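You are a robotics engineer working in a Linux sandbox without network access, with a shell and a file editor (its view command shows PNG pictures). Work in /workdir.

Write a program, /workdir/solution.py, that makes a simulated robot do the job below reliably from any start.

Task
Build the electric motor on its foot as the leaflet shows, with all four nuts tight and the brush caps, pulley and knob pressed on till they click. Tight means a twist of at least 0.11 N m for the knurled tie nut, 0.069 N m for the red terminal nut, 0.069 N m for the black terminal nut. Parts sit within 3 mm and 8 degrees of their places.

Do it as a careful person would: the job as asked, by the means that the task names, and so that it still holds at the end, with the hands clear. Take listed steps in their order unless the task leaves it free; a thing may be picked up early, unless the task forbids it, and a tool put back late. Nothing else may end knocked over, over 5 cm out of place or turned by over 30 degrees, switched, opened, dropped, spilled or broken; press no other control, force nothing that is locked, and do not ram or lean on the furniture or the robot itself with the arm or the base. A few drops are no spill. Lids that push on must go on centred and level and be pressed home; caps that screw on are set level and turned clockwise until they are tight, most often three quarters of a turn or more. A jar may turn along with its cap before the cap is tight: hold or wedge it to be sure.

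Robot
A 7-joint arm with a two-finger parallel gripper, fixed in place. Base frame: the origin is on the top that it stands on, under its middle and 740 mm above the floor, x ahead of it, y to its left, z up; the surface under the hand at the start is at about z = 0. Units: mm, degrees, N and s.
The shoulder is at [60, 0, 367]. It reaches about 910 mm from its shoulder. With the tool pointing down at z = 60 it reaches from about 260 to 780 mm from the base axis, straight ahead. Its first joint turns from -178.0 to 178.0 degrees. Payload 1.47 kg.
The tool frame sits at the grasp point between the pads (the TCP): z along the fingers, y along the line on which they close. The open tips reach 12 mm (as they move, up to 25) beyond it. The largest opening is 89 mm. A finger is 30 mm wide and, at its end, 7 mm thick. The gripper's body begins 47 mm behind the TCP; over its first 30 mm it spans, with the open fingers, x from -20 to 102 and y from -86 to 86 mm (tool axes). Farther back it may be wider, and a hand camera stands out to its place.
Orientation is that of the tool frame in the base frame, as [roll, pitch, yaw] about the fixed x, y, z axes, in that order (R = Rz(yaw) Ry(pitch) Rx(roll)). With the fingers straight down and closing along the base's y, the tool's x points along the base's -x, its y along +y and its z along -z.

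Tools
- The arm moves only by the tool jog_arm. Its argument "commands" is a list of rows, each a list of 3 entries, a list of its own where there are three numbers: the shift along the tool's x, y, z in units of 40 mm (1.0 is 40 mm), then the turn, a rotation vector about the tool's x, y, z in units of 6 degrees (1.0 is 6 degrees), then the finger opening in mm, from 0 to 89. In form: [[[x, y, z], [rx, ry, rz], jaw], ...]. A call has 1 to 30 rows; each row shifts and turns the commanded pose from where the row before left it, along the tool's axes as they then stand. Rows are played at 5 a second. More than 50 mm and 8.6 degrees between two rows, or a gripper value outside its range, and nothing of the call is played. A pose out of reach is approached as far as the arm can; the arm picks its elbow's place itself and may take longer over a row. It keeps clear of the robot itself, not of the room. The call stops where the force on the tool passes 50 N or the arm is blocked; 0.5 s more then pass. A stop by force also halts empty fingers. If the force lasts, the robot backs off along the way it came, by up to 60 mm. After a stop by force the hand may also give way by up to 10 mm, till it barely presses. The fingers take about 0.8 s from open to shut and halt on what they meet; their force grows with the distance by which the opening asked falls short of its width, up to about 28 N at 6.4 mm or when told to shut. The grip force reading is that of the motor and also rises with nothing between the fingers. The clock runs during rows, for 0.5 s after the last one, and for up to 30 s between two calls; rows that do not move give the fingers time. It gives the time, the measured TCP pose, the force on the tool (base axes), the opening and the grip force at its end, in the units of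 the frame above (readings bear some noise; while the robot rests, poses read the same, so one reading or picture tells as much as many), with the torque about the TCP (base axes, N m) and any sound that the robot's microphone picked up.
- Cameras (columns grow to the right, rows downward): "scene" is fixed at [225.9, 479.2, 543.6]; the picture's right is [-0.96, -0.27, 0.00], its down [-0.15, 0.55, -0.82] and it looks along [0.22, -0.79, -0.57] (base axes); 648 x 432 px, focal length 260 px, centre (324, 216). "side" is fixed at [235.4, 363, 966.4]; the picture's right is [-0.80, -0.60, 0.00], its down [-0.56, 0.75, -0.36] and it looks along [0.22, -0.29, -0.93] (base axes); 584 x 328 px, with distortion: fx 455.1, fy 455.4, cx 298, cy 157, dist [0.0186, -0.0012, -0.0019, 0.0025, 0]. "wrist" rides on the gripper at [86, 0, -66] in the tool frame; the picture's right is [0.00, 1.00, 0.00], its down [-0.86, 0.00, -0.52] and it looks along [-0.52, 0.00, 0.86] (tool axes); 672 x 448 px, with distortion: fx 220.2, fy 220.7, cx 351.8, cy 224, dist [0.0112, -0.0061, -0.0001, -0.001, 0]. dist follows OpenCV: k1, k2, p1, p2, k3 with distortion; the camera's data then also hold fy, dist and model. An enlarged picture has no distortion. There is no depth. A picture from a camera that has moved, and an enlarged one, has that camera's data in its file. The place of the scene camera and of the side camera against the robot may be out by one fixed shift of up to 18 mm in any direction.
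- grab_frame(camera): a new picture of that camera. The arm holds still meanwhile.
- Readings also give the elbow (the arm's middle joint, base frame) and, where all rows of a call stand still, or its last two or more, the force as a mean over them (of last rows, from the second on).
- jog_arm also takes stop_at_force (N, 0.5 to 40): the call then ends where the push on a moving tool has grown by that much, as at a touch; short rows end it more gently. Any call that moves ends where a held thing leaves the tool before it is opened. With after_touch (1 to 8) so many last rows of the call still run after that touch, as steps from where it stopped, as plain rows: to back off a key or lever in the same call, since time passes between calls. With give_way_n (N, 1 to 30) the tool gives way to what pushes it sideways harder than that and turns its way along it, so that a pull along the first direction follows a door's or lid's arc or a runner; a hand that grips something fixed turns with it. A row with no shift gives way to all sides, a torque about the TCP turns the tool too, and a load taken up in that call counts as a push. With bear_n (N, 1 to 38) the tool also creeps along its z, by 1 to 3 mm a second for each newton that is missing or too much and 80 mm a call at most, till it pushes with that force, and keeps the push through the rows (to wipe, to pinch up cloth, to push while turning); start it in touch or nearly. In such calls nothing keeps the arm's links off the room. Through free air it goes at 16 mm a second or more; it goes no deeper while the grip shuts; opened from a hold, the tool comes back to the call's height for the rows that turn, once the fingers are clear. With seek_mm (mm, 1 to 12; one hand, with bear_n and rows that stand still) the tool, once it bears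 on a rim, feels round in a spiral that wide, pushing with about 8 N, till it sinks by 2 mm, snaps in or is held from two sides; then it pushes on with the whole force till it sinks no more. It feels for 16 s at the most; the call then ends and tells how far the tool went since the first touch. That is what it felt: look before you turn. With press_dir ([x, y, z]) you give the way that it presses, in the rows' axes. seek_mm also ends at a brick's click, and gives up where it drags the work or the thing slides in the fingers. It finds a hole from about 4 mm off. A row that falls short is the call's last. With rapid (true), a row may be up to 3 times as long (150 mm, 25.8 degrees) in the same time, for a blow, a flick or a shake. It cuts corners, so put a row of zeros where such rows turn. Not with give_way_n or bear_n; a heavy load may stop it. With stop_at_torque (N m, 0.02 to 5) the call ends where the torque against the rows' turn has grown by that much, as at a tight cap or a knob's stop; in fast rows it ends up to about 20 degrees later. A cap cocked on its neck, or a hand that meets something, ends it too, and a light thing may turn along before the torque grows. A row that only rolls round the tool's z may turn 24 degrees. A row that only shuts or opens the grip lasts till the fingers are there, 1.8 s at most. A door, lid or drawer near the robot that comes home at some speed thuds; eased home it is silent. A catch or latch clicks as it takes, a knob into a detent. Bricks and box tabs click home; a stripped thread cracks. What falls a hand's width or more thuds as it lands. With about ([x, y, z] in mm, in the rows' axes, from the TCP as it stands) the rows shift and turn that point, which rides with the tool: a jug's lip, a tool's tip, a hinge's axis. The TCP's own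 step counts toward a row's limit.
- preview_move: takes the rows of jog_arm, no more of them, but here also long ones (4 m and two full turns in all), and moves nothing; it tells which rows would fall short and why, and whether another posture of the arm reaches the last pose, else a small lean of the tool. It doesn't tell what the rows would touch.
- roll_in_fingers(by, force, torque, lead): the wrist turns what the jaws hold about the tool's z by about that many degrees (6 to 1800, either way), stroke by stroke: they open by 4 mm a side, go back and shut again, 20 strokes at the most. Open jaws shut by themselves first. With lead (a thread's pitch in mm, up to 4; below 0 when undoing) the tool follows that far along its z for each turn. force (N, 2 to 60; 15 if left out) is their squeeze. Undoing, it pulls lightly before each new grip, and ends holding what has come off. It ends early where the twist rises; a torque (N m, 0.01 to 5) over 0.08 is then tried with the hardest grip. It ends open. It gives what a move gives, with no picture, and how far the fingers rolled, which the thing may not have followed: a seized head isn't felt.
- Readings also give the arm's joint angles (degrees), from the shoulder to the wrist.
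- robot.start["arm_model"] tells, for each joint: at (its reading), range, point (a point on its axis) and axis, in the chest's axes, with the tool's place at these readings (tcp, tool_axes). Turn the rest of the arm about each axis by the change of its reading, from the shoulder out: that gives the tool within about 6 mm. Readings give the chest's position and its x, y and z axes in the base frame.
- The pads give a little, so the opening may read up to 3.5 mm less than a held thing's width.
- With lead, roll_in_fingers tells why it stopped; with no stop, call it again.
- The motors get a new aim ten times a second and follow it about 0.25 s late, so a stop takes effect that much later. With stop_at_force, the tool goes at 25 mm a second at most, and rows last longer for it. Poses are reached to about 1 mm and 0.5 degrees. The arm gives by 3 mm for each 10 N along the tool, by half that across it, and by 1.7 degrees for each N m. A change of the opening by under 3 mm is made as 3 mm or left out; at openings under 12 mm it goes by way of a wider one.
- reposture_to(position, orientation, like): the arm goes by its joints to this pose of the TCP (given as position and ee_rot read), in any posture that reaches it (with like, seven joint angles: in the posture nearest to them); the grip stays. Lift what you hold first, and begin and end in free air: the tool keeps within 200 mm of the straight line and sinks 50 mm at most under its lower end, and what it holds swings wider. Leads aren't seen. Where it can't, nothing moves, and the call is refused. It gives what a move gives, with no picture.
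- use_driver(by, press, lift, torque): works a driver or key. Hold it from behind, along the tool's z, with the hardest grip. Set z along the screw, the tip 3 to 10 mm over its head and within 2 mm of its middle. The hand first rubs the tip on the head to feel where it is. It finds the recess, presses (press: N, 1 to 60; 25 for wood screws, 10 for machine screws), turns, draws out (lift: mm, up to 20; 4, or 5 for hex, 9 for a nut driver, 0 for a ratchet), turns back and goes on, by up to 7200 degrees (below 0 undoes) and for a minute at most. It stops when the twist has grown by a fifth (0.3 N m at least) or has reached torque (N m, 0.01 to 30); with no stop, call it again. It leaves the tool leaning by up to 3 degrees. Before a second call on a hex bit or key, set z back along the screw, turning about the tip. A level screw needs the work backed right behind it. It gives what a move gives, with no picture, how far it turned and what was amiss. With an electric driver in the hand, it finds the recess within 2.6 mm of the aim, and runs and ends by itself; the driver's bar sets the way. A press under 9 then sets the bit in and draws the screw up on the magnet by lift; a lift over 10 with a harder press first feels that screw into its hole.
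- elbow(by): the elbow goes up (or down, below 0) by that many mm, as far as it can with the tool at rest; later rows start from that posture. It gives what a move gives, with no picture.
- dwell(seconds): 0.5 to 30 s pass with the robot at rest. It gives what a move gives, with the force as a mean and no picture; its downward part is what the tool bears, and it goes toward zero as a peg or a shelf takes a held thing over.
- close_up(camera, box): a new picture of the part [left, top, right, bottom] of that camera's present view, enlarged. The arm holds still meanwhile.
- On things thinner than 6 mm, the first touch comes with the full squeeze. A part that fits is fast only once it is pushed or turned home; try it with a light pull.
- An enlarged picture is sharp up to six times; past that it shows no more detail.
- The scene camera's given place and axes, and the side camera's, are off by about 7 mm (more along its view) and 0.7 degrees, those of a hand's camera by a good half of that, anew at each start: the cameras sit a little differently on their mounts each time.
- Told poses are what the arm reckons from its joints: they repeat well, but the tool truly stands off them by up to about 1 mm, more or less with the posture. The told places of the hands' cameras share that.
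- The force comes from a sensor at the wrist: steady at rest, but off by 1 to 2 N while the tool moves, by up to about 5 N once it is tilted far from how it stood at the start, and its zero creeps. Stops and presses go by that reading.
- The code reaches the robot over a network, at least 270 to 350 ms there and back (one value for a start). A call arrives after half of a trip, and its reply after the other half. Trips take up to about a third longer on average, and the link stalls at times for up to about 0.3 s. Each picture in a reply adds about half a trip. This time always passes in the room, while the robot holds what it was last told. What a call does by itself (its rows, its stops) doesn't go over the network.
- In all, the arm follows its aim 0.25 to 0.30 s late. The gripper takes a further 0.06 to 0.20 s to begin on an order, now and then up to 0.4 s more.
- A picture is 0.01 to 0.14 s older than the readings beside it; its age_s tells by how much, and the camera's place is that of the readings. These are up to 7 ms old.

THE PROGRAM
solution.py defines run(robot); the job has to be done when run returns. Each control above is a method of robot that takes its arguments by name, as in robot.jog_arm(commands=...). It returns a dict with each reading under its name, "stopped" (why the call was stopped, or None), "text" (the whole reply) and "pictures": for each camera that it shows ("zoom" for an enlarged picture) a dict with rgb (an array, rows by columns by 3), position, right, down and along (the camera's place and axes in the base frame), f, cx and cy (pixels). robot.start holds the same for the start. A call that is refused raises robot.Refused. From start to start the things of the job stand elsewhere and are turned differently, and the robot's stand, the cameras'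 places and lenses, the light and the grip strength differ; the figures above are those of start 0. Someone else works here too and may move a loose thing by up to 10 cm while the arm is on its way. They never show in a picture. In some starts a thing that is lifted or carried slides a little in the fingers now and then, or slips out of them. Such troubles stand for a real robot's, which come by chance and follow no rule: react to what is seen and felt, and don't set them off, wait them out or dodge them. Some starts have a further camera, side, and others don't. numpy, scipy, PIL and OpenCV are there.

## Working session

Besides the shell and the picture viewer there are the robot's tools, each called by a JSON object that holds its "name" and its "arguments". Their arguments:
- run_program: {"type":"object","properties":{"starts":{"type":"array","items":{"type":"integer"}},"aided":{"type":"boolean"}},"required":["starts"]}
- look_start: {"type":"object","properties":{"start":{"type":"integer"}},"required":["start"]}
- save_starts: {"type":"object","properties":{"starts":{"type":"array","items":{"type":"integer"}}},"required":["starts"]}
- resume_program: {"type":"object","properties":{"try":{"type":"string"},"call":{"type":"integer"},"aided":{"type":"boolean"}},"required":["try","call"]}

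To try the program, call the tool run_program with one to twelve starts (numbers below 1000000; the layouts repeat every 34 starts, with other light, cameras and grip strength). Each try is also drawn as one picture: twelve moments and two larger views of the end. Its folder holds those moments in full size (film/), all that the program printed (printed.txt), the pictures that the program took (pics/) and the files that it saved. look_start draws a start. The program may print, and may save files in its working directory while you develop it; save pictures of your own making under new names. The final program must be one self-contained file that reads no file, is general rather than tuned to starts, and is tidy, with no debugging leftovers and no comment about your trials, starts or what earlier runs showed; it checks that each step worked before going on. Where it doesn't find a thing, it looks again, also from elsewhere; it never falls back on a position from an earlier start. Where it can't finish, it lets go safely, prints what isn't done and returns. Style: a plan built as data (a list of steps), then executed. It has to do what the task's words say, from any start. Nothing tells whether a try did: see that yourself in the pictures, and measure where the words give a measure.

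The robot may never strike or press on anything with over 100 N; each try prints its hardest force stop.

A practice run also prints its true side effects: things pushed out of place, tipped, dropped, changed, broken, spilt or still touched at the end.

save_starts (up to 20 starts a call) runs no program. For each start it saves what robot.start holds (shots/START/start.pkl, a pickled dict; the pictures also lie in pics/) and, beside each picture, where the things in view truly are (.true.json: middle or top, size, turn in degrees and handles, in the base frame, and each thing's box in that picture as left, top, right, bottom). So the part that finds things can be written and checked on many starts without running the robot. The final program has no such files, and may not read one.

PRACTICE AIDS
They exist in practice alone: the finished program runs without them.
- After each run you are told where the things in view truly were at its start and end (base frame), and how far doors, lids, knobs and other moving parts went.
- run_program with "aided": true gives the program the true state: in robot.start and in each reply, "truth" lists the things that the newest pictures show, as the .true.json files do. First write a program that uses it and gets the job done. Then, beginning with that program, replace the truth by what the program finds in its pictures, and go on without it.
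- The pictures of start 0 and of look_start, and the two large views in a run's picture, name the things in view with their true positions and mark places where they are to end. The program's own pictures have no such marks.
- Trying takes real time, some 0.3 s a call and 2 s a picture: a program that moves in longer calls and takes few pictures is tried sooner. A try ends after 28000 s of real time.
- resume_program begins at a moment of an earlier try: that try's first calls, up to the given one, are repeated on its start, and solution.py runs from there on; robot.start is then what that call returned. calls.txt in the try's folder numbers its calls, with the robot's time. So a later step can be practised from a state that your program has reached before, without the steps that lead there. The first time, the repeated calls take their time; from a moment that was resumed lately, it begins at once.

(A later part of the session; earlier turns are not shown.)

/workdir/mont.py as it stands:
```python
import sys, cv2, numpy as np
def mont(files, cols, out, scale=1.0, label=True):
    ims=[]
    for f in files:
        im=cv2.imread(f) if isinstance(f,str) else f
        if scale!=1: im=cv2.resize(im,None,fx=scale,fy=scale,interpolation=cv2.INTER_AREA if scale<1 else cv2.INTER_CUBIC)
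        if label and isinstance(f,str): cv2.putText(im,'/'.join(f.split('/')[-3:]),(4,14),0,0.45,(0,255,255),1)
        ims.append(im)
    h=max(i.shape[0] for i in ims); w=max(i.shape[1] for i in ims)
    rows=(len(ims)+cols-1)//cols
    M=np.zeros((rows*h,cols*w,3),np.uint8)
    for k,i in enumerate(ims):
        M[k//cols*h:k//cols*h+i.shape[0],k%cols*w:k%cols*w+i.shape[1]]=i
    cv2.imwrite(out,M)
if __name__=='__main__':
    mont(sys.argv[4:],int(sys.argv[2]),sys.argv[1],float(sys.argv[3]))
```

```bash
cd /workdir; cat src/50_foot.py src/60_room.py; cat dev/common.py dev/lib.py
```

```text
# ---------------------------------------------------------------- the foot and the hand camera's mount

def opponent(rgb):
    """Lightness, red against green and yellow against blue, each free of the light's strength."""
    tone = np.log(rgb.astype(np.float32) + 24)
    return np.stack([tone.mean(-1), tone[..., 0] - tone[..., 1], tone[..., 1] - tone[..., 2]], -1)


def foot_colours(xy):
    """The foot from above, as opponent colours against the bench."""
    patches = [(FOOT[0], (0, 0.3, 0.5)), (FOOT[1], (-0.5, 0.08, 0.03)), (FOOT[3], (0.1, 0.2, 0.8)),
               (FOOT[4], (0, 0.9, 0.1)), (FOOT[6], (-0.2, 0.5, 0.25))]
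    colours = np.zeros(xy.shape[:-1] + (3,), np.float32)
    for solid, colour in patches:
        colours[solid.beyond(xy) < 0] = colour
    return colours


def guess_feet(view, count=3):
    """The places on the bench that look most like the foot, with their likeness."""
    cell, weights = 3.0, np.float32([0.35, 1.0, 0.7])
    grid = lattice(np.arange(-300, 951, cell), np.arange(-900, 901, cell))
    points = with_z(grid, PLATE_TOP + 2)
    pixels = view.project(points)
    inside = view.holds(pixels) & (view.camera.inside(points)[..., 2] > 50)
    plan = opponent(view.sample(pixels)) * weights
    plan[~inside] = np.median(plan[inside], 0)
    plan += np.random.default_rng(0).normal(0, 0.02, plan.shape).astype(np.float32)
    patch = lattice(*[np.arange(-96, 97, cell)] * 2)
    best, best_yaw = -1.0, 0.0
    for yaw in range(0, 360, 8):
        template = cv2.GaussianBlur(foot_colours(patch @ spin(yaw)[:2, :2]) * weights, (0, 0), 1.0)
        likeness = cv2.matchTemplate(plan, template, cv2.TM_CCOEFF_NORMED)
        best_yaw, best = np.where(likeness > best, yaw, best_yaw), np.maximum(best, likeness)
    peaks = np.argwhere(best == ndimage.maximum_filter(best, 21))
    peaks = sorted(map(tuple, peaks), key=lambda peak: -best[peak])[:count]
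    half = len(patch) // 2
    return [(float(best[i, j]), flat(*grid[i + half, j + half], 0, best_yaw[i, j])) for i, j in peaks]


def lay_on_holes(view, foot):
    """The pose near this one that has the bearing on a brass spot and the holes on wood-coloured ones."""
    cell, half = 0.5, 90
    near = lattice(*[np.arange(-36.0, 37)] * 2)
    rgb = cv2.GaussianBlur(view.sample(view.project(foot(with_z(near, 22)))).astype(np.float32), (0, 0), 5)
    foot = foot * flat(*near.reshape(-1, 2)[(rgb[..., 1] - rgb[..., 2]).argmax()])
    patch = with_z(lattice(*[np.arange(-half, half, cell)] * 2), FOOT_HOLES[0, 2])
    wood = opponent(view.sample(view.project(foot(patch))))[..., 1:].sum(-1)
    spots = np.clip(cv2.GaussianBlur(wood, (0, 0), 1.3 / cell) - cv2.GaussianBlur(wood, (0, 0), 3.5 / cell), -0.1, 0.1)
    shifts = lattice(*[np.arange(-5, 5.1, 0.5)] * 2).reshape(-1, 2)
    best = (-np.inf, foot)
    for yaw in np.arange(-9, 9.1):
        for scale in np.arange(0.92, 1.09, 0.02):
            holes = scale * FOOT_HOLES[:, :2] @ spin(yaw)[:2, :2].T
            index = np.clip(np.round((shifts[:, None] + holes + half) / cell).astype(int), 0, len(spots) - 1)
            score = spots[index[..., 0], index[..., 1]].mean(1)
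            if score.max() > best[0]:
                best = (score.max(), foot * flat(*shifts[score.argmax()], 0, yaw))
    return best[1]


def find_holes(view, foot, screens=()):
    """The foot's holes that the picture shows near their expected places: their points and pixels."""
    patch = with_z(lattice(*[np.arange(-5.5, 5.6, 0.25)] * 2), 0)
    radius = np.linalg.norm(patch, axis=-1)
    centres = foot(FOOT_HOLES)
    clear = ~hidden(centres, view.eye, [(foot, FOOT[3:])] + view.screens + list(screens), 2.0)
    for _ in range(2):
        pixels = view.project(centres[:, None, None] + patch)
        rgb = view.sample(pixels).astype(float)
        wood = rgb[..., 0] - rgb[..., 2]
        ground = np.median(wood[:, radius > 4], 1)[:, None, None]
        peak = np.percentile(wood[:, radius < 4], 93, 1)[:, None, None]
        share = (wood - ground) / np.maximum(peak - ground, 1)
        spot = np.clip(2 * share - 0.5, 0, 1) * (radius < 4.5)
        area = spot.sum((1, 2))
        centres = centres + (spot[..., None] * patch).sum((1, 2)) / np.maximum(area, 1)[:, None]
    good = (clear & view.holds(pixels).all((1, 2)) & ((peak - ground).ravel() > 9) & (np.abs(area / 16 - 12.5) < 5)
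            & (np.percentile(share[:, radius > 4], 97, 1) < 0.4))
    return FOOT_HOLES[good], view.project(centres[good])


def fit_foot(views, foot, mount):
    """Fits the foot's place and the camera's mount to the holes. Also gives how many holes agree in each view."""
    state = vec(mount.p, turn_of(mount.R), foot.p[:2], foot.yaw)
    usual = np.array([5, 5, 10, 0.5, 0.5, 0.5])

    def poses(x):
        return flat(x[6], x[7], 0, x[8]), Pose(x[:3], turn(x[3:6]))

    def misses(x, sightings):
        place, seat = poses(x)
        return [(view.project(place(points), view.told * seat) - pixels) / view.scale(place.p)
                for view, (points, pixels) in zip(views, sightings)]

    for rough in (True, False):
        foot, mount = poses(state)
        for view in views:
            view.camera = view.told * mount
        sightings = [find_holes(view, lay_on_holes(view, foot) if rough else foot) for view in views]
        state = least_squares(lambda x: vec(np.vstack(misses(x, sightings)).ravel(), 0.6 * x[:6] / usual),
                              state, loss='soft_l1', f_scale=0.4).x
    return *poses(state), [int((np.linalg.norm(miss, axis=1) < 0.9).sum()) for miss in misses(state, sightings)]
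# ---------------------------------------------------------------- room for the hand

SKY = 330.0
STAND = [Solid(slab(290, 370), 0, 105, (0, 50)), Solid(85, 0, 450, (60, 0)), Solid(45, 0, 900, (-100, 190))]


class Relief:
    """How high things stand around the foot, millimetre by millimetre."""

    CORNER, SIZE, MARGINS = np.array([-640, -520]), (1280, 1040), (0, 1.5, 3, 6, 12)

    def __init__(self, foot, ground, bodies):
        """ground holds the heights of what has no model, bodies are (pose, solids) pairs."""
        self.foot = foot
        heights = ground.copy()
        for pose, solids in bodies:
            place = foot.inverse() * pose
            for solid in solids:
                if place.lean < 5:
                    outline = (place(with_z(solid.corners, solid.high))[:, :2] - self.CORNER) * 8
                    cover = cv2.fillPoly(np.zeros(self.SIZE, np.uint8), [outline[:, ::-1].astype(np.int32)], 1, shift=3)
                    np.maximum(heights, place.p[2] + solid.high, out=heights, where=cover > 0)
                else:
                    points = place(solid.skin(0.7))
                    np.maximum.at(heights, self.cells(points), points[:, 2])
        self.levels = [cv2.dilate(heights, disc(margin)) for margin in self.MARGINS]

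    def cells(self, points):
        return tuple(np.clip(np.round(points[:, :2] - self.CORNER).astype(int), 0, np.array(self.SIZE) - 1).T)

    def room(self, points, headroom=0.4):
        """The widest margin that is free around these points; below 0, how deep they reach into something."""
        points = self.foot.inside(points)
        cells, lowest = self.cells(points), points[:, 2] - headroom
        for margin, level in zip(self.MARGINS[::-1], self.levels[::-1]):
            depth = (level[cells] - lowest).max()
            if depth <= 0:
                return margin
        return -depth


def disc(radius):
    span = np.arange(-np.floor(radius), radius + 0.01)
    return (np.linalg.norm(lattice(span, span), axis=-1) <= radius + 0.3).astype(np.uint8)


def plan_route(arm, relief, goal, body):
    """Poses up, across and down to the goal, no higher than it takes to carry the body's points clear."""
    def lifted(pose, height):
        return [arm.within_reach(pose.at_height(z)) for z in spread(pose.p[2], height, 25)[1:]]

    def room_of(poses, headroom):
        return min([relief.room(np.vstack([pose(body), arm.forearm_of(pose)]), headroom) for pose in poses] + [12])

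    start, best = arm.aim, None
    ends = min(room_of([start, goal], 0.4), 6)
    lowest = max(start.p[2], goal.p[2])
    for height in spread(lowest, max(lowest, SKY), 15):
        up, down = lifted(start, height), lifted(goal, height)[::-1]
        first, last = (up or [start])[-1], (down or [goal])[0]
        count = int(max(first.apart(last)[0] / 15, abs(arm.twist_of(first) - arm.twist_of(last)) / 8)) + 1
        across = [arm.within_reach(arm.between(first, last, (i + 1) / (count + 1))) for i in range(count)]
        lack = max(ends - room_of(up + down, 0.4), 12 - room_of(across, 9))
        if best is None or lack < best[0]:
            best = (lack, up + up[-1:] + across[1::2] + down[:1] + down + [goal])
        if lack <= 0:
            break
    return best[1]
import pickle, os, time, json, glob
np.set_printoptions(precision=2,suppress=True,linewidth=200)
class Spy:
    """logs calls; counts them"""
    Refused=None
    def __init__(s,robot,n=0): s.r=robot; s.start=robot.start; s.Refused=robot.Refused; s.n=n; s.log=open('calls_full.txt','w')
    def __getattr__(s,name):
        f=getattr(s.r,name)
        def g(**k):
            r=f(**k); s.n+=1
            s.log.write('#%d %s %s\n'%(s.n,name,{a:(b if a!='commands' else len(b)) for a,b in k.items()}))
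            if 'position' in r: s.log.write('   '+' | '.join(l for l in r['text'].split('\n') if not l.startswith('chest') and not l.startswith('truth'))[:900]+'\n')
            s.log.flush(); return r
        return g
def save_state(name,spy,**objs):
    class P(pickle.Pickler):
        def persistent_id(s,o):
            if o is spy: return 'robot'
            if isinstance(o,type) and o.__module__==Pose.__module__: return 'cls:'+o.__name__
    with open(f'state_{name}.pkl','wb') as f: P(f).dump(dict(objs,n=spy.n))
    print('STATE',name,'call',spy.n)
def load_state(path,spy):
    class U(pickle.Unpickler):
        def persistent_load(s,p): return spy if p=='robot' else globals()[p[4:]]
    d=U(open(path,'rb')).load(); spy.n=d['n']; return d
def note(tag,view,items=()):
    im=view.rgb[:,:,::-1].copy()
    for it in items:
        pts,n=view.edges(it[1],it[0],1.0)
        for u in view.project(it[0](pts)): cv2.circle(im,tuple(np.round(u*8).astype(int)),7,it[2] if len(it)>2 else (0,255,0),-1,cv2.LINE_AA,3)
    note.n=getattr(note,'n',0)+1; os.makedirs('o',exist_ok=True); cv2.imwrite('o/%03d_%s.jpg'%(note.n,tag.replace(' ','_')),im)
import glob, pickle, sys, os
sys.path.insert(0,'/workdir')
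for _f in sorted(glob.glob('/workdir/src/[0-8]*.py')): exec(compile(open(_f).read(),_f,'exec'))
from mont import mont
def overlay(view, items, up=1, color=(0,255,0), crop=None):
    im=cv2.resize(view.rgb,None,fx=up,fy=up,interpolation=cv2.INTER_CUBIC)[:,:,::-1].copy()
    for it in items:
        pose,solids=it[:2]
        pts,n=view.edges(solids,pose,1.0 if up*view.scale(pose.p)>4 else 2.0)
        for u in (view.project(pose(pts))+.5)*up-.5: cv2.circle(im,tuple(np.round(u*8).astype(int)),5,it[2] if len(it)>2 else color,-1,cv2.LINE_AA,3)
    if crop is not None:
        u=((view.project(crop[0])+.5)*up).astype(int); h=crop[1]; im=cv2.copyMakeBorder(im,h,h,h,h,0)[max(0,u[1]):max(0,u[1])+2*h,max(0,u[0]):max(0,u[0])+2*h]
    return im
def ortho(view,pose,half,res,step=5):
    gx=np.arange(-half[0],half[0]+1e-6,res); gy=np.arange(half[1],-half[1]-1e-6,-res); X,Y=np.meshgrid(gx,gy)
    im=view.sample(view.project(pose(np.stack([X,Y,0*X],-1))))[:,:,::-1].copy()
    if step:
      for x in np.arange(-(half[0]//step)*step,half[0],step):
        u=int(round((x+half[0])/res)); im[::4,u]=(0,255,255) if x else (0,0,255); cv2.putText(im,'%d'%x,(u+1,10),0,.35,(255,255,0),1)
      for y in np.arange(-(half[1]//step)*step,half[1],step):
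        v=min(int(round((half[1]-y)/res)),im.shape[0]-1); im[v,::4]=(0,255,255) if y else (0,0,255); cv2.putText(im,'%d'%y,(1,v-1),0,.35,(255,255,0),1)
    return im
def shape_fit(views, make, x0, reaches=(1.5,1,.6,.4,.3), sig=None, step=.6):
    """make(x)->(pose,solids). numeric fit of any parameters by distance to re-sampled edges"""
    x=np.array(x0,float); x0=x.copy()
    for reach in reaches:
        pose,solids=make(x); obs=[]
        for v in views:
            pts,n=v.edges(solids,pose,step)
            if not len(pts): continue
            px=v.project(pose(pts)); sc=v.scale(pose.p); off,st=v.find_edges(px,n,max(1.5,reach*sc)); 
            J=[]
            for i in range(len(x)):
                y=x.copy(); y[i]+=.002; p2,s2=make(y); eye=p2.inside(v.eye)
                q=np.vstack([e[0] for s in s2 for e in s.edges(eye,step)])
                from scipy.spatial import cKDTree
                d,k=cKDTree(q).query(pts); j=((v.project(p2(q[k]))-px)*n).sum(1)/.002; j[d>.02]=0; J.append(j)
            obs.append((np.stack(J,1)/sc,off/sc,st))
        J=np.vstack([o[0] for o in obs]); r=np.hstack([o[1] for o in obs]); st=np.hstack([o[2] for o in obs]); m=np.zeros(len(x)); t=np.clip(st/.1,0,1)**2
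        for _ in range(10):
            w=t/(1+((r-J@m)/(reach/3))**2)**1.5; m=np.linalg.solve(J.T@(J*w[:,None])+.05*np.eye(len(x)),J.T@(w*r))
        x+=m
    return x, np.median(np.abs(r-J@m))
np.set_printoptions(precision=2,suppress=True,linewidth=160)
import json
def load_pic(path):
    d=json.load(open(path[:-4]+'.json')); d=d.get('camera',d) if isinstance(d.get('camera'),dict) else d
    d['rgb']=cv2.imread(path)[:,:,::-1].copy(); return d
def load_run(run):
    L=pickle.load(open(f'/workdir/runs/{run}/log.pkl','rb')); files=sorted(glob.glob(f'/workdir/runs/{run}/pics/*.png')); pics=[load_pic(f) for f in files]
    mount=Pose(*L['mount']); foot=Pose(*L['foot'])
    for e in L['log']:
        k=[i for i,p in enumerate(pics) if np.allclose(p['position'],e['pos'],atol=.2) and np.allclose([p['cx']-.5,p['cy']-.5],e['c'],atol=.3)]
        e['file']=files[k[0]]; e['tool']=Pose(*e['tool']); e['view']=View(pics[k[0]],mount,[(e['tool'],hand_solids(e['gap']))])
    return L['log'],foot,mount
def truth_of(n):
    th={}
    for f in glob.glob(f'/workdir/shots/{n%34}/pics/*.true.json'):
        for t in json.load(open(f))['things']: th[(t['name'],tuple(t['centre']))]=t
    return list(th.values())
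class FakeRobot:
    def __init__(s,n): s.start=pickle.load(open(f'/workdir/shots/{n}/start.pkl','rb'))
```

```bash
cd /workdir; cat dev/e1.py dev/e2.py dev/e3.py dev/e4.py dev/r.py; cat build.sh
```

```text
import pickle, os, time
SKY=330.
def run(robot):
    arm=Arm(robot); eye=Eye(robot,arm); log=[]
    def keep(tag,v):
        log.append(dict(tag=tag,tool=(arm.tool.p,arm.tool.R),gap=arm.gap,q=arm.joints,pos=v.told.p,c=v.centre,f=v.focal)); return v
    t=time.process_time()
    guesses=sorted([(l,name,p) for name in eye.wide for l,p in guess_feet(eye.wide[name],2)],key=lambda g:-g[0])
    for l,name,g in guesses:
        v=eye.look_at(g([0,0,14]),200,name); g=lay_on_holes(v,g); n=len(find_holes(v,g)[0]); print(name,round(l,2),g.p.round(),round(g.yaw),n)
        if n>=15: break
    foot=g
    arm.play([arm.tool.at_height(SKY)])
    out=arm.bearing_of(foot); top=foot([0,0,14])
    side=np.sign(arm.twist_of(arm.tool)) if abs(arm.joints[6])<90 else -np.sign(arm.joints[6])
    views=[]
    for h,tw,lean in ((SKY-14,100,0),(150,100,0),(170,50,20),(150,0,0),(170,-50,-20),(150,-100,0)):
        ok=arm.glide(eye.stance(top,h,out+side*tw,lean,0 if h>200 else -20))
        v=keep('foot',eye.look_at(top,150)); 
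        if not views: foot=lay_on_holes(v,foot,22,9)
        elif len(views)==1: foot=lay_on_holes(v,foot,8,2)
        views.append(v)
        foot,eye.mount,n=fit_foot(views,foot,eye.mount)
        if not ok or n<40: print('CAL',h,tw,ok,n,arm.text[:200])
    print('z %.2f'%foot.p[2])
    arm.play([arm.tool.at_height(SKY)],step=48)
    for x,y,tiles in ((0,100,1),(0,240,0),(-230,240,0),(-190,80,1),(-230,-130,0),(0,-130,0),(230,-130,0),(190,80,1),(230,240,0)):
        p=foot([x,y,SKY]); tw=np.clip(wrap(foot.yaw+90-arm.bearing_of(Pose(p))),-110,110)
        R=pointing_down(arm.bearing_of(Pose(p))+tw)
        ok=arm.glide(arm.within_reach(Pose(p-R@[92,0,0],R)))
        if not ok: print('short',x,y,arm.text[:150])
        keep('wide',eye.frame())
        if tiles:
            for u in (245,457):
                for w in (75,210): keep('tile',eye.enlarged(np.array([u,w]),3))
    pickle.dump(dict(log=log,foot=(foot.p,foot.R),mount=(eye.mount.p,eye.mount.R)),open('log.pkl','wb'))
def run(robot):
    robot=Spy(robot); arm=Arm(robot); eye=Eye(robot,arm)
    foot=flat(493,72.6,0,-135)
    arm.play([arm.tool.at_height(380)]); arm.straighten(); print(arm.joints,arm.tool.p,arm.elbow,arm.elbow_of(arm.tool))
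    out=arm.bearing_of(foot); top=foot([0,0,14]); side=np.sign(arm.twist_of(arm.tool)); views=[]
    for h,tw,lean in ((SKY-14,100,0),(150,100,0),(170,50,20),(150,0,0),(170,-50,-20),(150,-100,0)):
        ok=arm.glide(eye.stance(top,h,out+side*tw,lean,0 if h>200 else -20)); print(ok,np.round(arm.joints),arm.elbow,arm.elbow_of(arm.tool))
        arm.raise_elbow(); print('    ',np.round(arm.joints),arm.elbow,arm.tool.p-arm.aim.p)
        views.append(eye.look_at(top,170))
        if len(views) in (1,6): foot,eye.mount,n=fit_foot(views,foot,eye.mount); print(n,foot.p,foot.yaw,eye.mount.p)
    arm.play([arm.tool.at_height(170)])
    save_state('cal',robot,arm=arm,eye=eye,foot=foot)
    # touch tests
    for name,p,z in (('table',(0,-120),0),('plate',(0,25),14)):
        tool=Pose(foot([*p,z+60]),pointing_down(foot.yaw+90)); arm.glide(tool.at_height(170)); arm.play([tool],jaw=14,rest=3)
        t=tool.raised(-60+tip_reach(14)+4); arm.play([t],rest=2); arm.settle(t); f0=arm.force.copy()
        for i in range(7):
            arm.play([Pose(t.p-[0,0,i+1],t.R)],rest=3); print(name,'tip z over surface %.2f'%(foot.inside(arm.tool.p)[2]-tip_reach(arm.gap)-z),'abs %.2f'%(arm.tool.p[2]-tip_reach(arm.gap)-z),'F',arm.force-f0,arm.gap)
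        arm.play([tool.at_height(170)])
    # precision of moves
    rng=np.random.default_rng(0); base=Pose(foot([0,0,130]),pointing_down(foot.yaw+90))
    for i in range(8):
        g=Pose(base.p+rng.normal(0,25,3)*[1,1,.2],spin(rng.normal(0,30))@base.R); arm.play([g.raised(15),g],rest=2); e=arm.tool.p-g.p; a=g.apart(arm.tool)[1]; n=robot.n; arm.settle(g); print('err',e,round(a,2),'->',arm.tool.p-g.p,round(g.apart(arm.tool)[1],2),robot.n-n)
        for k in range(2):
            arm.play([arm.aim.raised(-8)],step=2,rest=1,stop_at_force=5); print('      down',arm.tool.p-g.p,arm.force,arm.stopped)
class Thing:
    def __init__(self,kind,pose): self.kind,self.pose=kind,pose
    @property
    def solids(self): return SHAPES[self.kind]
NAMES={'motor armature':'armature','copper switch wheel':'switch wheel','knurled tie nut':'tie nut','teal motor pulley':'pulley','cream switch knob':'switch knob','red terminal nut':'red nut','black terminal nut':'black nut'}
def things_from_truth(n):
    th={}
    for f in glob.glob(f'/workdir/shots/{n%34}/pics/*.true.json'):
        for t in json.load(open(f))['things']: th[(t['name'],tuple(t['centre']))]=t
    out=[]
    for t in th.values():
        k=NAMES.get(t['name'],t['name']); p=flat(*t['centre'][:2],t['foot_top_z'][0],t['yaw'])
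        if k=='field core': p=p*flat(0,-13)
        out.append(Thing(k,p))
    return out
def hand_on(kind,heading,lean,aside=0):
    g=GRIPS[kind]; s,c=np.sin(np.radians(abs(lean))),np.cos(np.radians(lean)); side=1 if lean>=0 else -1
    z=max(g.floor,g.tips-16*s); d=np.clip((g.tips+2.5-z)*c/max(s,1e-6),4.5,max(16*c,4.5))
    R=pointing_down(heading)@turn([0,lean,0]); out=spin(heading)[:,0]
    return Pose(-side*d*out+aside*out+z*UP-R@[-side*16,0,tip_reach(g.width)],R)
def P(w,g): return hand_points(round(w+g),round(w))
class B:
    def __init__(s,robot,arm,eye,foot,things):
        s.robot,s.arm,s.eye,s.foot,s.things,s.built=robot,arm,eye,foot,things,[]
        s.ground=np.zeros(Relief.SIZE,np.float32)
        for y in range(165,300): s.ground[640-340:640+90,520+y]=min(265,(y-160)*2)
    def relief(s,without=None):
        return Relief(s.foot,s.ground,[(s.foot,FOOT),(Pose(),STAND)]+[(t.pose,t.solids) for t in s.things+s.built if t is not without])
    def screens(s,without=None):
        return [(s.foot,FOOT)]+[(t.pose,t.solids) for t in s.things+s.built if t is not without and np.linalg.norm(t.pose.p-without.pose.p)<150]
    def cost(s,rel,tool,pts):
        tw=abs(s.arm.twist_of(tool)); sl=min(s.arm.slack(tool),s.arm.slack(tool.raised(30)))
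        if tw>160 or sl<0: return 1e3
        r=rel.room(tool(pts))
        return {12:0,6:1,3:4,1.5:12,0:40}.get(r,100-r)+max(0,tw-100)/10+tw/200+max(0,15-sl)/3
    def travel(s,rel,goal,body,jaw=None):
        ok=s.arm.play(plan_route(s.arm,rel,goal,body),step=45,jaw=jaw,rest=1); s.arm.raise_elbow()
        if not ok: print('TRAVEL SHORT',s.arm.tool.p-goal.p,s.arm.stopped)
    def seats(s,step):
        g=GRIPS[step.part]; yaws=range(0,360,10) if g.closing is None else (0,) if step.part=='field core' else (0,180)
        return [s.foot*flat(*step.at,step.seat+(4.5 if step.part=='carbon brush' else 0),y) for y in yaws]
    def placing(s,rel,step,held):
        pts=P(GRIPS[step.part].width,7)
        return min([(s.cost(rel,seat*held.inverse(),pts),i,seat) for i,seat in enumerate(s.seats(step))])
    def grasp(s,rel,thing,step):
        g=GRIPS[thing.kind]; best=(1e9,); pts=P(g.width,14)
        for lean in (0,10,-10,20,-20,28,-28,36):
            if best[0]<abs(lean)*.5+3: break
            for aside in ((0,) if thing.kind!='carbon brush' or lean else (8,-8)):
                pc=None
                for h in (range(0,360,10) if g.closing is None else (g.closing-90,g.closing+90)):
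                    hand=hand_on(thing.kind,h,lean,aside); c=s.cost(rel,thing.pose*hand,pts)+abs(lean)*.5
                    if c<best[0]:
                        if pc is None or g.closing is not None: pc=s.placing(rel,step,hand.inverse())[0]
                        if c+pc<best[0]: best=(c+pc,hand,h,lean,aside,pc)
        print('  grasp cost %.1f heading %d lean %d aside %d placecost %.1f'%(best[0],*best[2:]))
        return best[1]
    def fit(s,thing,tag,freedom,reaches,axes=np.eye(3)):
        size=max(np.ptp(np.vstack([q.corners for q in thing.solids]),axis=0).max(),max(q.high for q in thing.solids))
        v=s.eye.look_at(thing.pose([0,0,max(q.high for q in thing.solids)/2]),size*1.2+22)
        f=fit_edges([v],thing.solids,thing.pose,freedom,reaches,axes,s.screens(thing))
        print('  fit %s support %.2f n %d moved'%(tag,f.support,f.seen),(f.pose.p-thing.pose.p)@axes,turn_of(f.pose.R@thing.pose.R.T)@axes)
        note(thing.kind+'_'+tag,v,[(f.pose,thing.solids)]); return f
    def pick(s,thing,step):
        arm=s.arm; g=GRIPS[thing.kind]; rel=s.relief(thing); hand=s.grasp(rel,thing,step); top=max(q.high for q in thing.solids)
        up=max(35,top-g.floor+8); yaw=0 if g.closing is None else 5
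        s.travel(s.relief(),arm.within_reach((thing.pose*hand).raised(up)),P(g.width,14),jaw=g.width+14)
        thing.pose=s.fit(thing,'hover',[3,3,0,0,0,yaw],(3,2,1.2,.7,.45)).pose
        tool=thing.pose*hand
        arm.play([tool.raised(min(up,top-g.floor+6))],rest=1); ok=arm.play([tool],step=5,rest=1,stop_at_force=6); print('  down',ok,arm.tool.p-tool.p,arm.force)
        arm.settle(tool,.6)
        arm.set_jaw(max(0,g.width-7)); print('  gap',arm.gap,arm.force)
        thing.pose=s.fit(thing,'closed',[1,1,0,0,0,yaw],(1.5,1,.6,.4),axes=spin(heading_of(arm.tool))).pose
        s.held=arm.tool.inverse()*thing.pose; print('  held',s.held.p,'nominal',hand.inverse().p)
        arm.play([arm.aim.raised(15)],step=8); arm.play([arm.within_reach(arm.aim.raised(15))],rest=2); print('  lifted',arm.gap,arm.force)
        thing.pose=arm.tool*s.held; s.fit(thing,'lifted',[2,.5,2,0,3,0],(1.5,1,.6,.4),axes=arm.tool.R)
        return rel
    def bring(s,thing,step,rel):
        arm=s.arm; g=GRIPS[thing.kind]; seat=s.placing(rel,step,s.held)[2]; tool=seat*s.held.inverse(); rise=step.entry-s.foot.inside(seat.p)[2]
        if thing.kind in('armature','field coil'): rise=35
        body=np.vstack([P(g.width,1)]+[s.held(q.skin(3)) for q in thing.solids])
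        s.travel(rel,tool.raised(rise+14),body); arm.play([tool.raised(rise+4)],step=5,rest=1); arm.settle(tool.raised(rise+4))
        thing.pose=arm.tool*s.held; s.fit(thing,'above',[2,.5,2,0,3,0],(1.5,1,.6,.4),axes=arm.tool.R)
        v=s.eye.look_at(s.foot([*step.at,step.entry-10]),110); note('target',v,[(s.foot,FOOT)]+[(t.pose,t.solids,(255,255,0)) for t in s.built[-3:]])
        Ph,U=find_holes(v,s.foot,[(t.pose,t.solids) for t in s.built+[thing]]); 
        if len(Ph): d=s.foot.inside(v.on_level(U,s.foot(Ph)[0,2]))-Ph; print('  holes',len(Ph),np.median(d,0)[:2],d.std(0)[:2])
        return tool,seat
    def where(s,tag=''):
        p=s.foot.inverse()*s.arm.tool*s.held; t=[l for l in s.arm.text.split('\n') if 'sound' in l.lower() or 'heard' in l.lower()]
        print('   ',tag,'part at',p.p,'F',s.arm.force@s.foot.R,'T',s.arm.torque,'gap',s.arm.gap,extra(s.arm.text)); return p.p
    def lower(s,goal,step,force,tag=''):
        ok=s.arm.play([goal],step=step,rest=2,stop_at_force=force); s.where(tag); return ok
    def release(s,thing,seat,up):
        arm=s.arm; arm.set_jaw(GRIPS[thing.kind].width+7); arm.play([arm.aim.raised(up)],step=15,rest=1)
        s.things.remove(thing); thing.pose=seat; s.built.append(thing)
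    def take(s,step):
        print(step); return min([t for t in s.things if t.kind==step.part],key=lambda t:abs(np.hypot(*t.pose.p[:2])-480))
    def slide(s,step):
        t=s.take(step); rel=s.pick(t,step); tool,seat=s.bring(t,step,rel); rise=step.entry-s.foot.inside(seat.p)[2]
        ok=s.lower(tool.raised(rise+2),4,5,'near') and s.lower(tool.raised(rise-5),1,5,'enter')
        if ok and t.kind=='brush plate': ok=s.lower(tool.raised(17),4,6,'rods') and s.lower(tool.raised(10),1,5,'on rods')
        if ok and t.kind=='field core' or ok and rise>10: ok=s.lower(tool.raised(3),4,8,'slide')
        if not ok: raise SystemError('stuck')
        s.lower(tool.raised(-2 if t.kind!='carbon brush' else 0),1,4,'seat')
        s.release(t,s.foot*flat(*step.at,step.seat,seat.yaw-s.foot.yaw),max(35,rise+10) if t.kind!='armature' else 60); s.fit(t,'placed',[1,1,1,0,0,0],(1.5,1,.6,.4),axes=s.foot.R)

def extra(text):
    known=('time','position','ee_rot','contact_force','ft_torque','finger_gap','gripper_force','joint','elbow','chest','mean force')
    return [l.replace('the force on the tool changed by as much as was asked; the commanded pose now lies on the row\'s line, as far along as the tool got','FORCE') for l in text.split('\n') if not l.startswith(known)]
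def sweep(s,rel,step):
    g=GRIPS[step.part]; best=(-1e9,); centre=s.foot*flat(*step.at,step.seat); out=s.arm.bearing_of(centre); tw=np.arange(135,-136,-5)
    for aside in (0,8,-8):
        hands=[Pose(centre.p)*hand_on(step.part,out+t,0,aside) for t in tw]
        room=np.array([rel.room(h(P(g.width,6))) for h in hands])
        for margin in (3,1.5):
            lab,n=ndimage.label(room>=margin)
            for k in range(1,n+1):
                idx=np.flatnonzero(lab==k); 
                if len(idx)>37: m=np.clip(27,idx[0]+18,idx[-1]-18); idx=np.arange(m-18,m+19)
                score=min(len(idx),20)*(1 if margin==3 else .6)*(1 if aside==0 else .6)+len(idx)*.01
                if score>best[0]: best=(score,[hands[i] for i in idx],aside,margin)
        print('  aside',aside,''.join('%x'%int(max(r,0)) for r in room))
    print('  sweep',(len(best[1])-1)*5,best[2:]); return best[1]
def screw(s,step,tq):
    arm=s.arm; g=GRIPS[step.part]; t=s.take(step); rel=s.pick(t,step); tool,seat=s.bring(t,step,rel); rise=step.entry-step.seat
    s.lower(tool.raised(rise+1),4,5,'near'); s.lower(tool.raised(-1),.8,3,'enter')
    hands=sweep(s,rel,step); arm.set_jaw(g.width+6); arm.play([arm.aim.raised(30)],rest=1); s.fit(type(t)(t.kind,seat.raised(4)),'resting',[1,1,3,0,0,0],(2,1.5,1,.6,.4),axes=s.foot.R) if 0 else None
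    s.travel(rel,hands[0].raised(20),P(g.width,6)); arm.play([hands[0]],step=5,rest=1); tight=0; total=0
    for i in range(45):
        arm.set_jaw(0); ok=arm.play(hands[1:][1::2] if not tight else hands[1:],stop_at_torque=tq); a=wrap(heading_of(hands[0])-heading_of(arm.tool)+90)%360-90; total+=a
        if arm.stopped or i%5==0: print('   stroke',i,round(a),round(total),arm.torque,arm.force,s.foot.inside(arm.tool.p)-s.foot.inside(hands[0].p),extra(arm.text))
        tight=tight+1 if arm.stopped else 0
        arm.set_jaw(g.width+6)
        if tight==2: break
        k=int(np.clip(round(a/5),0,len(hands)-1)); arm.play(hands[:k+1][::-1][1::2]+hands[:1],rest=1)
    s.release(t,s.foot*flat(*step.at,step.seat),35); s.fit(t,'placed',[1,1,1,0,0,0],(1.5,1,.6,.4),axes=s.foot.R)
def press(s,step):
    arm=s.arm; t=s.take(step); rel=s.pick(t,step); tool,seat=s.bring(t,step,rel); rise=step.entry-step.seat
    s.lower(tool.raised(rise+1),4,5,'near'); s.lower(tool.raised(-1),1,3,'enter'); arm.set_jaw(0); a=arm.aim
    for i in range(12):
        r=s.robot.jog_arm(commands=[[(arm.tool.R.T@[0,0,-1/40]).tolist(),[0,0,0],0]]+[[[0,0,0],[0,0,0],0]]*2); arm.read(r); z=s.where('push')
        if arm.force[2]>30: break
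    arm.aim=arm.tool.raised(-arm.force[2]*.3); arm.play([arm.tool],step=3,rest=1)
    s.release(t,s.foot*flat(*step.at,step.seat),35); s.fit(t,'placed',[1,1,2,0,0,0],(2,1.5,1,.6,.4),axes=s.foot.R)
def run(robot):
    robot=Spy(robot); b=load_state('/workdir/runs/016_start0/state_snug.pkl',robot)['b']; arm=b.arm; robot.n=291; arm.read(robot.start); arm.aim=arm.tool
    b.release(b.t,b.foot*flat(-42,0,63),35)
    b.things+=[Thing('carbon brush',flat(717,141,4)),Thing('carbon brush',flat(683,124,4)),Thing('brush block',flat(700,132,0,-153)),Thing('black nut',flat(313,7,0))]
    screw(b,PLAN[9],.15); save_state('9',robot,b=b)
    for i in (10,11): b.slide(PLAN[i]); save_state(str(i),robot,b=b)
    for i in (12,): press(b,PLAN[i]); save_state(str(i),robot,b=b)
#!/bin/bash
# usage: build.sh [extra files appended instead of src/9*]
cd /workdir
if [ $# -eq 0 ]; then files="src/[0-9]*.py"; else files="src/[0-8]*.py $*"; fi
python3 - $files <<'P'
import sys
open('/workdir/solution.py','w').write('\n\n'.join(open(f).read().strip('\n')+'\n' for f in sys.argv[1:]))
P
python3 -m py_compile solution.py && wc -l solution.py
```

```bash
cd /workdir; tail -40 runs/017_start0/printed.txt; ls runs/017_start0/o start0 start0/pics pics; ls runs
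```

```text
  gap 6.0 [-0.01  0.12  0.36]
  fit closed support 0.79 n 28 moved [-0.26 -0.37  0.  ] [0. 0. 0.]
  held [ 7.84  0.7  38.71] nominal [ 8.   -0.   38.67]
  lifted 6.0 [-0.08  0.06  0.53]
  fit lifted support 0.64 n 43 moved [-0.95  0.23 -0.22] [ 0.  -0.9  0. ]
  fit above support 0.66 n 43 moved [-0.36 -0.23  0.18] [ 0.   -0.24  0.  ]
  holes 3 [0.1 0.1] [0.02 0.07]
    near part at [ -0.16 -12.81  73.33] F [-0.2   0.03  0.3 ] T [-0.06  0.04 -0.03] gap 6.0 []
    enter part at [  0.26 -12.95  66.13] F [0.01 0.   0.44] T [-0.05  0.01 -0.03] gap 6.0 []
    slide part at [  0.23 -12.63  62.31] F [ 1.62 -0.94  0.69] T [-0.1   0.09 -0.05] gap 6.0 []
    seat part at [ -0.17 -12.56  60.36] F [ 0.5  -0.32  0.43] T [-0.05  0.04 -0.03] gap 6.0 []
  fit placed support 0.92 n 26 moved [-0.49 -0.12  0.15] [0. 0. 0.]
STATE 11 call 440
Step(part='brush cap', at=(0, 13.0), entry=78, seat=63, finish='press')
  grasp cost 12.2 heading 240 lean 0 aside 0 placecost 12.2
  fit hover support 0.85 n 102 moved [0.29 0.08 0.  ] [0. 0. 0.]
  down True [0.11 0.02 0.04] [0.1 0.2 0.4]
  gap 14.4 [0.04 0.2  0.43]
  fit closed support 0.99 n 84 moved [-0.49 -0.31  0.  ] [0. 0. 0.]
  held [-0.65  0.33 29.1 ] nominal [ 0.    0.   28.96]
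  lifted 14.4 [-0.06  0.15  0.49]
  fit lifted support 0.95 n 76 moved [-0.23 -0.18  0.54] [ 0.    0.55 -0.  ]
  fit above support 0.95 n 75 moved [-0.5  -0.23  0.84] [-0.    0.66 -0.  ]
  holes 6 [-0.22  0.28] [0.03 0.06]
    near part at [ 0.09 13.02 79.59] F [-0.25 -0.09  0.29] T [-0.08  0.04 -0.04] gap 14.4 []
    enter part at [-0.12 13.52 74.49] F [-0.14 -0.    1.2 ] T [-0.04  0.03 -0.02] gap 14.4 ['stopped in row 7: FORCE']
    push part at [-0.56 12.74 74.39] F [ 0.18 -0.01  2.85] T [-0.08  0.04 -0.03] gap 14.4 []
    push part at [-0.75 13.02 74.29] F [ 0.72 -0.22  5.28] T [-0.08  0.07 -0.02] gap 14.4 []
    push part at [-0.66 13.16 74.19] F [ 0.54 -0.51  7.03] T [-0.08  0.07 -0.02] gap 14.4 []
    push part at [-0.88 13.57 73.99] F [ 1.01 -0.82  9.31] T [-0.08  0.07 -0.03] gap 14.4 []
    push part at [-1.16 13.94 73.99] F [ 1.87 -1.48 11.86] T [-0.07  0.09 -0.04] gap 14.4 []
    push part at [-1.23 14.01 74.09] F [ 1.72 -1.27 11.77] T [-0.08  0.11 -0.03] gap 14.4 []
    push part at [-1.48 14.34 73.99] F [ 1.78 -1.65 13.88] T [-0.08  0.16 -0.04] gap 14.4 []
    push part at [-1.46 14.41 73.99] F [ 2.1  -1.86 15.74] T [-0.07  0.12 -0.03] gap 14.4 []
    push part at [-2.1  14.34 73.99] F [ 3.14 -1.62 17.97] T [-0.11  0.16 -0.03] gap 14.4 []
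    push part at [-2.38 15.04 73.79] F [ 3.59 -2.71 20.06] T [-0.09  0.19 -0.03] gap 14.4 []
    push part at [-2.59 15.16 73.59] F [ 3.75 -1.94 21.64] T [-0.11  0.2  -0.04] gap 14.0 []
    push part at [-2.81 15.38 73.29] F [ 4.55 -2.27 23.77] T [-0.13  0.22 -0.03] gap 14.0 []
  fit placed support 0.28 n 74 moved [ 0.33 -0.05 -0.38] [0. 0. 0.]
STATE 12 call 475
pics:

runs/017_start0/o:
001_tie_nut_hover.jpg
002_tie_nut_closed.jpg
003_tie_nut_lifted.jpg
004_tie_nut_above.jpg
005_target.jpg
006_tie_nut_placed.jpg
007_carbon_brush_hover.jpg
008_carbon_brush_closed.jpg
009_carbon_brush_lifted.jpg
010_carbon_brush_above.jpg
011_target.jpg
012_carbon_brush_placed.jpg
013_carbon_brush_hover.jpg
014_carbon_brush_closed.jpg
015_carbon_brush_lifted.jpg
016_carbon_brush_above.jpg
017_target.jpg
018_carbon_brush_placed.jpg
019_brush_cap_hover.jpg
020_brush_cap_closed.jpg
021_brush_cap_lifted.jpg
022_brush_cap_above.jpg
023_target.jpg
024_brush_cap_placed.jpg

start0:
pics

start0/pics:
000_scene.json
000_scene.png
000_side.json
000_side.png
000_wrist.json
000_wrist.png
003_start0
004_start1
005_start0
006_start0
007_start0
008_start0
009_start0
009_start3
010_start1
010_start16
010_start17
010_start20
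010_start22
010_start27
010_start30
010_start6
011_start0
012_start0
013_start0
014_start0
015_start0
016_start0
017_start0
```

```bash
cd /workdir; ls v | tail -80; ls -la pics | head -30
```

```text
a.png
b.png
total 8
drwxr-xr-x  2 agent agent 4096 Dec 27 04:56 .
drwxr-xr-x 10 agent agent 4096 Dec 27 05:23 ..
```

```bash
cd /workdir; for r in runs/00*; do echo $r $(ls $r/pics 2>/dev/null | grep -c png); done; python3 mont.py v/a.png 3 1 runs/017_start0/o/018* runs/017_start0/o/019* runs/017_start0/o/021* runs/017_start0/o/022* runs/017_start0/o/023* runs/017_start0/o/024*
```

```text
runs/003_start0 9
runs/004_start1 3
runs/005_start0 16
runs/006_start0 3
runs/007_start0 87
runs/008_start0 17
runs/009_start0 35
runs/009_start3 35
```

View /workdir/v/a.png

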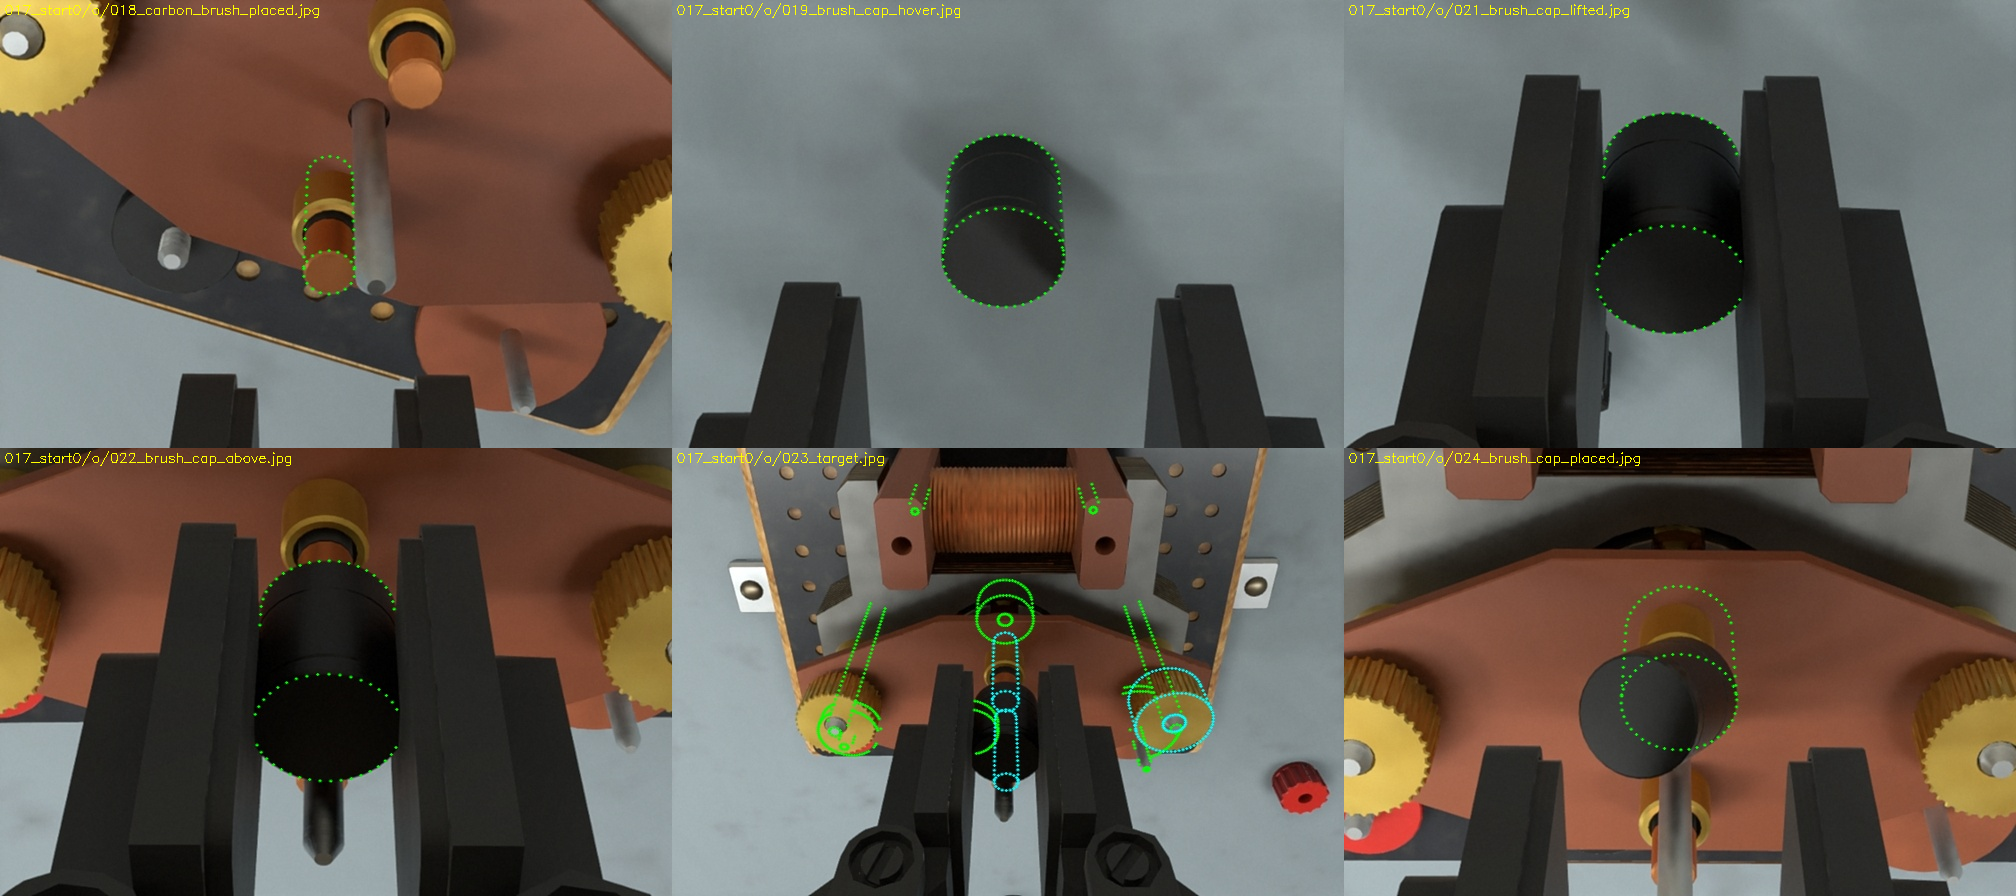

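```bash
cd /workdir; python3 mont.py v/a.png 4 0.7 runs/003_start0/pics/*.png runs/004_start1/pics/*.png runs/006_start0/pics/*.png
```

```text
(no output)
```

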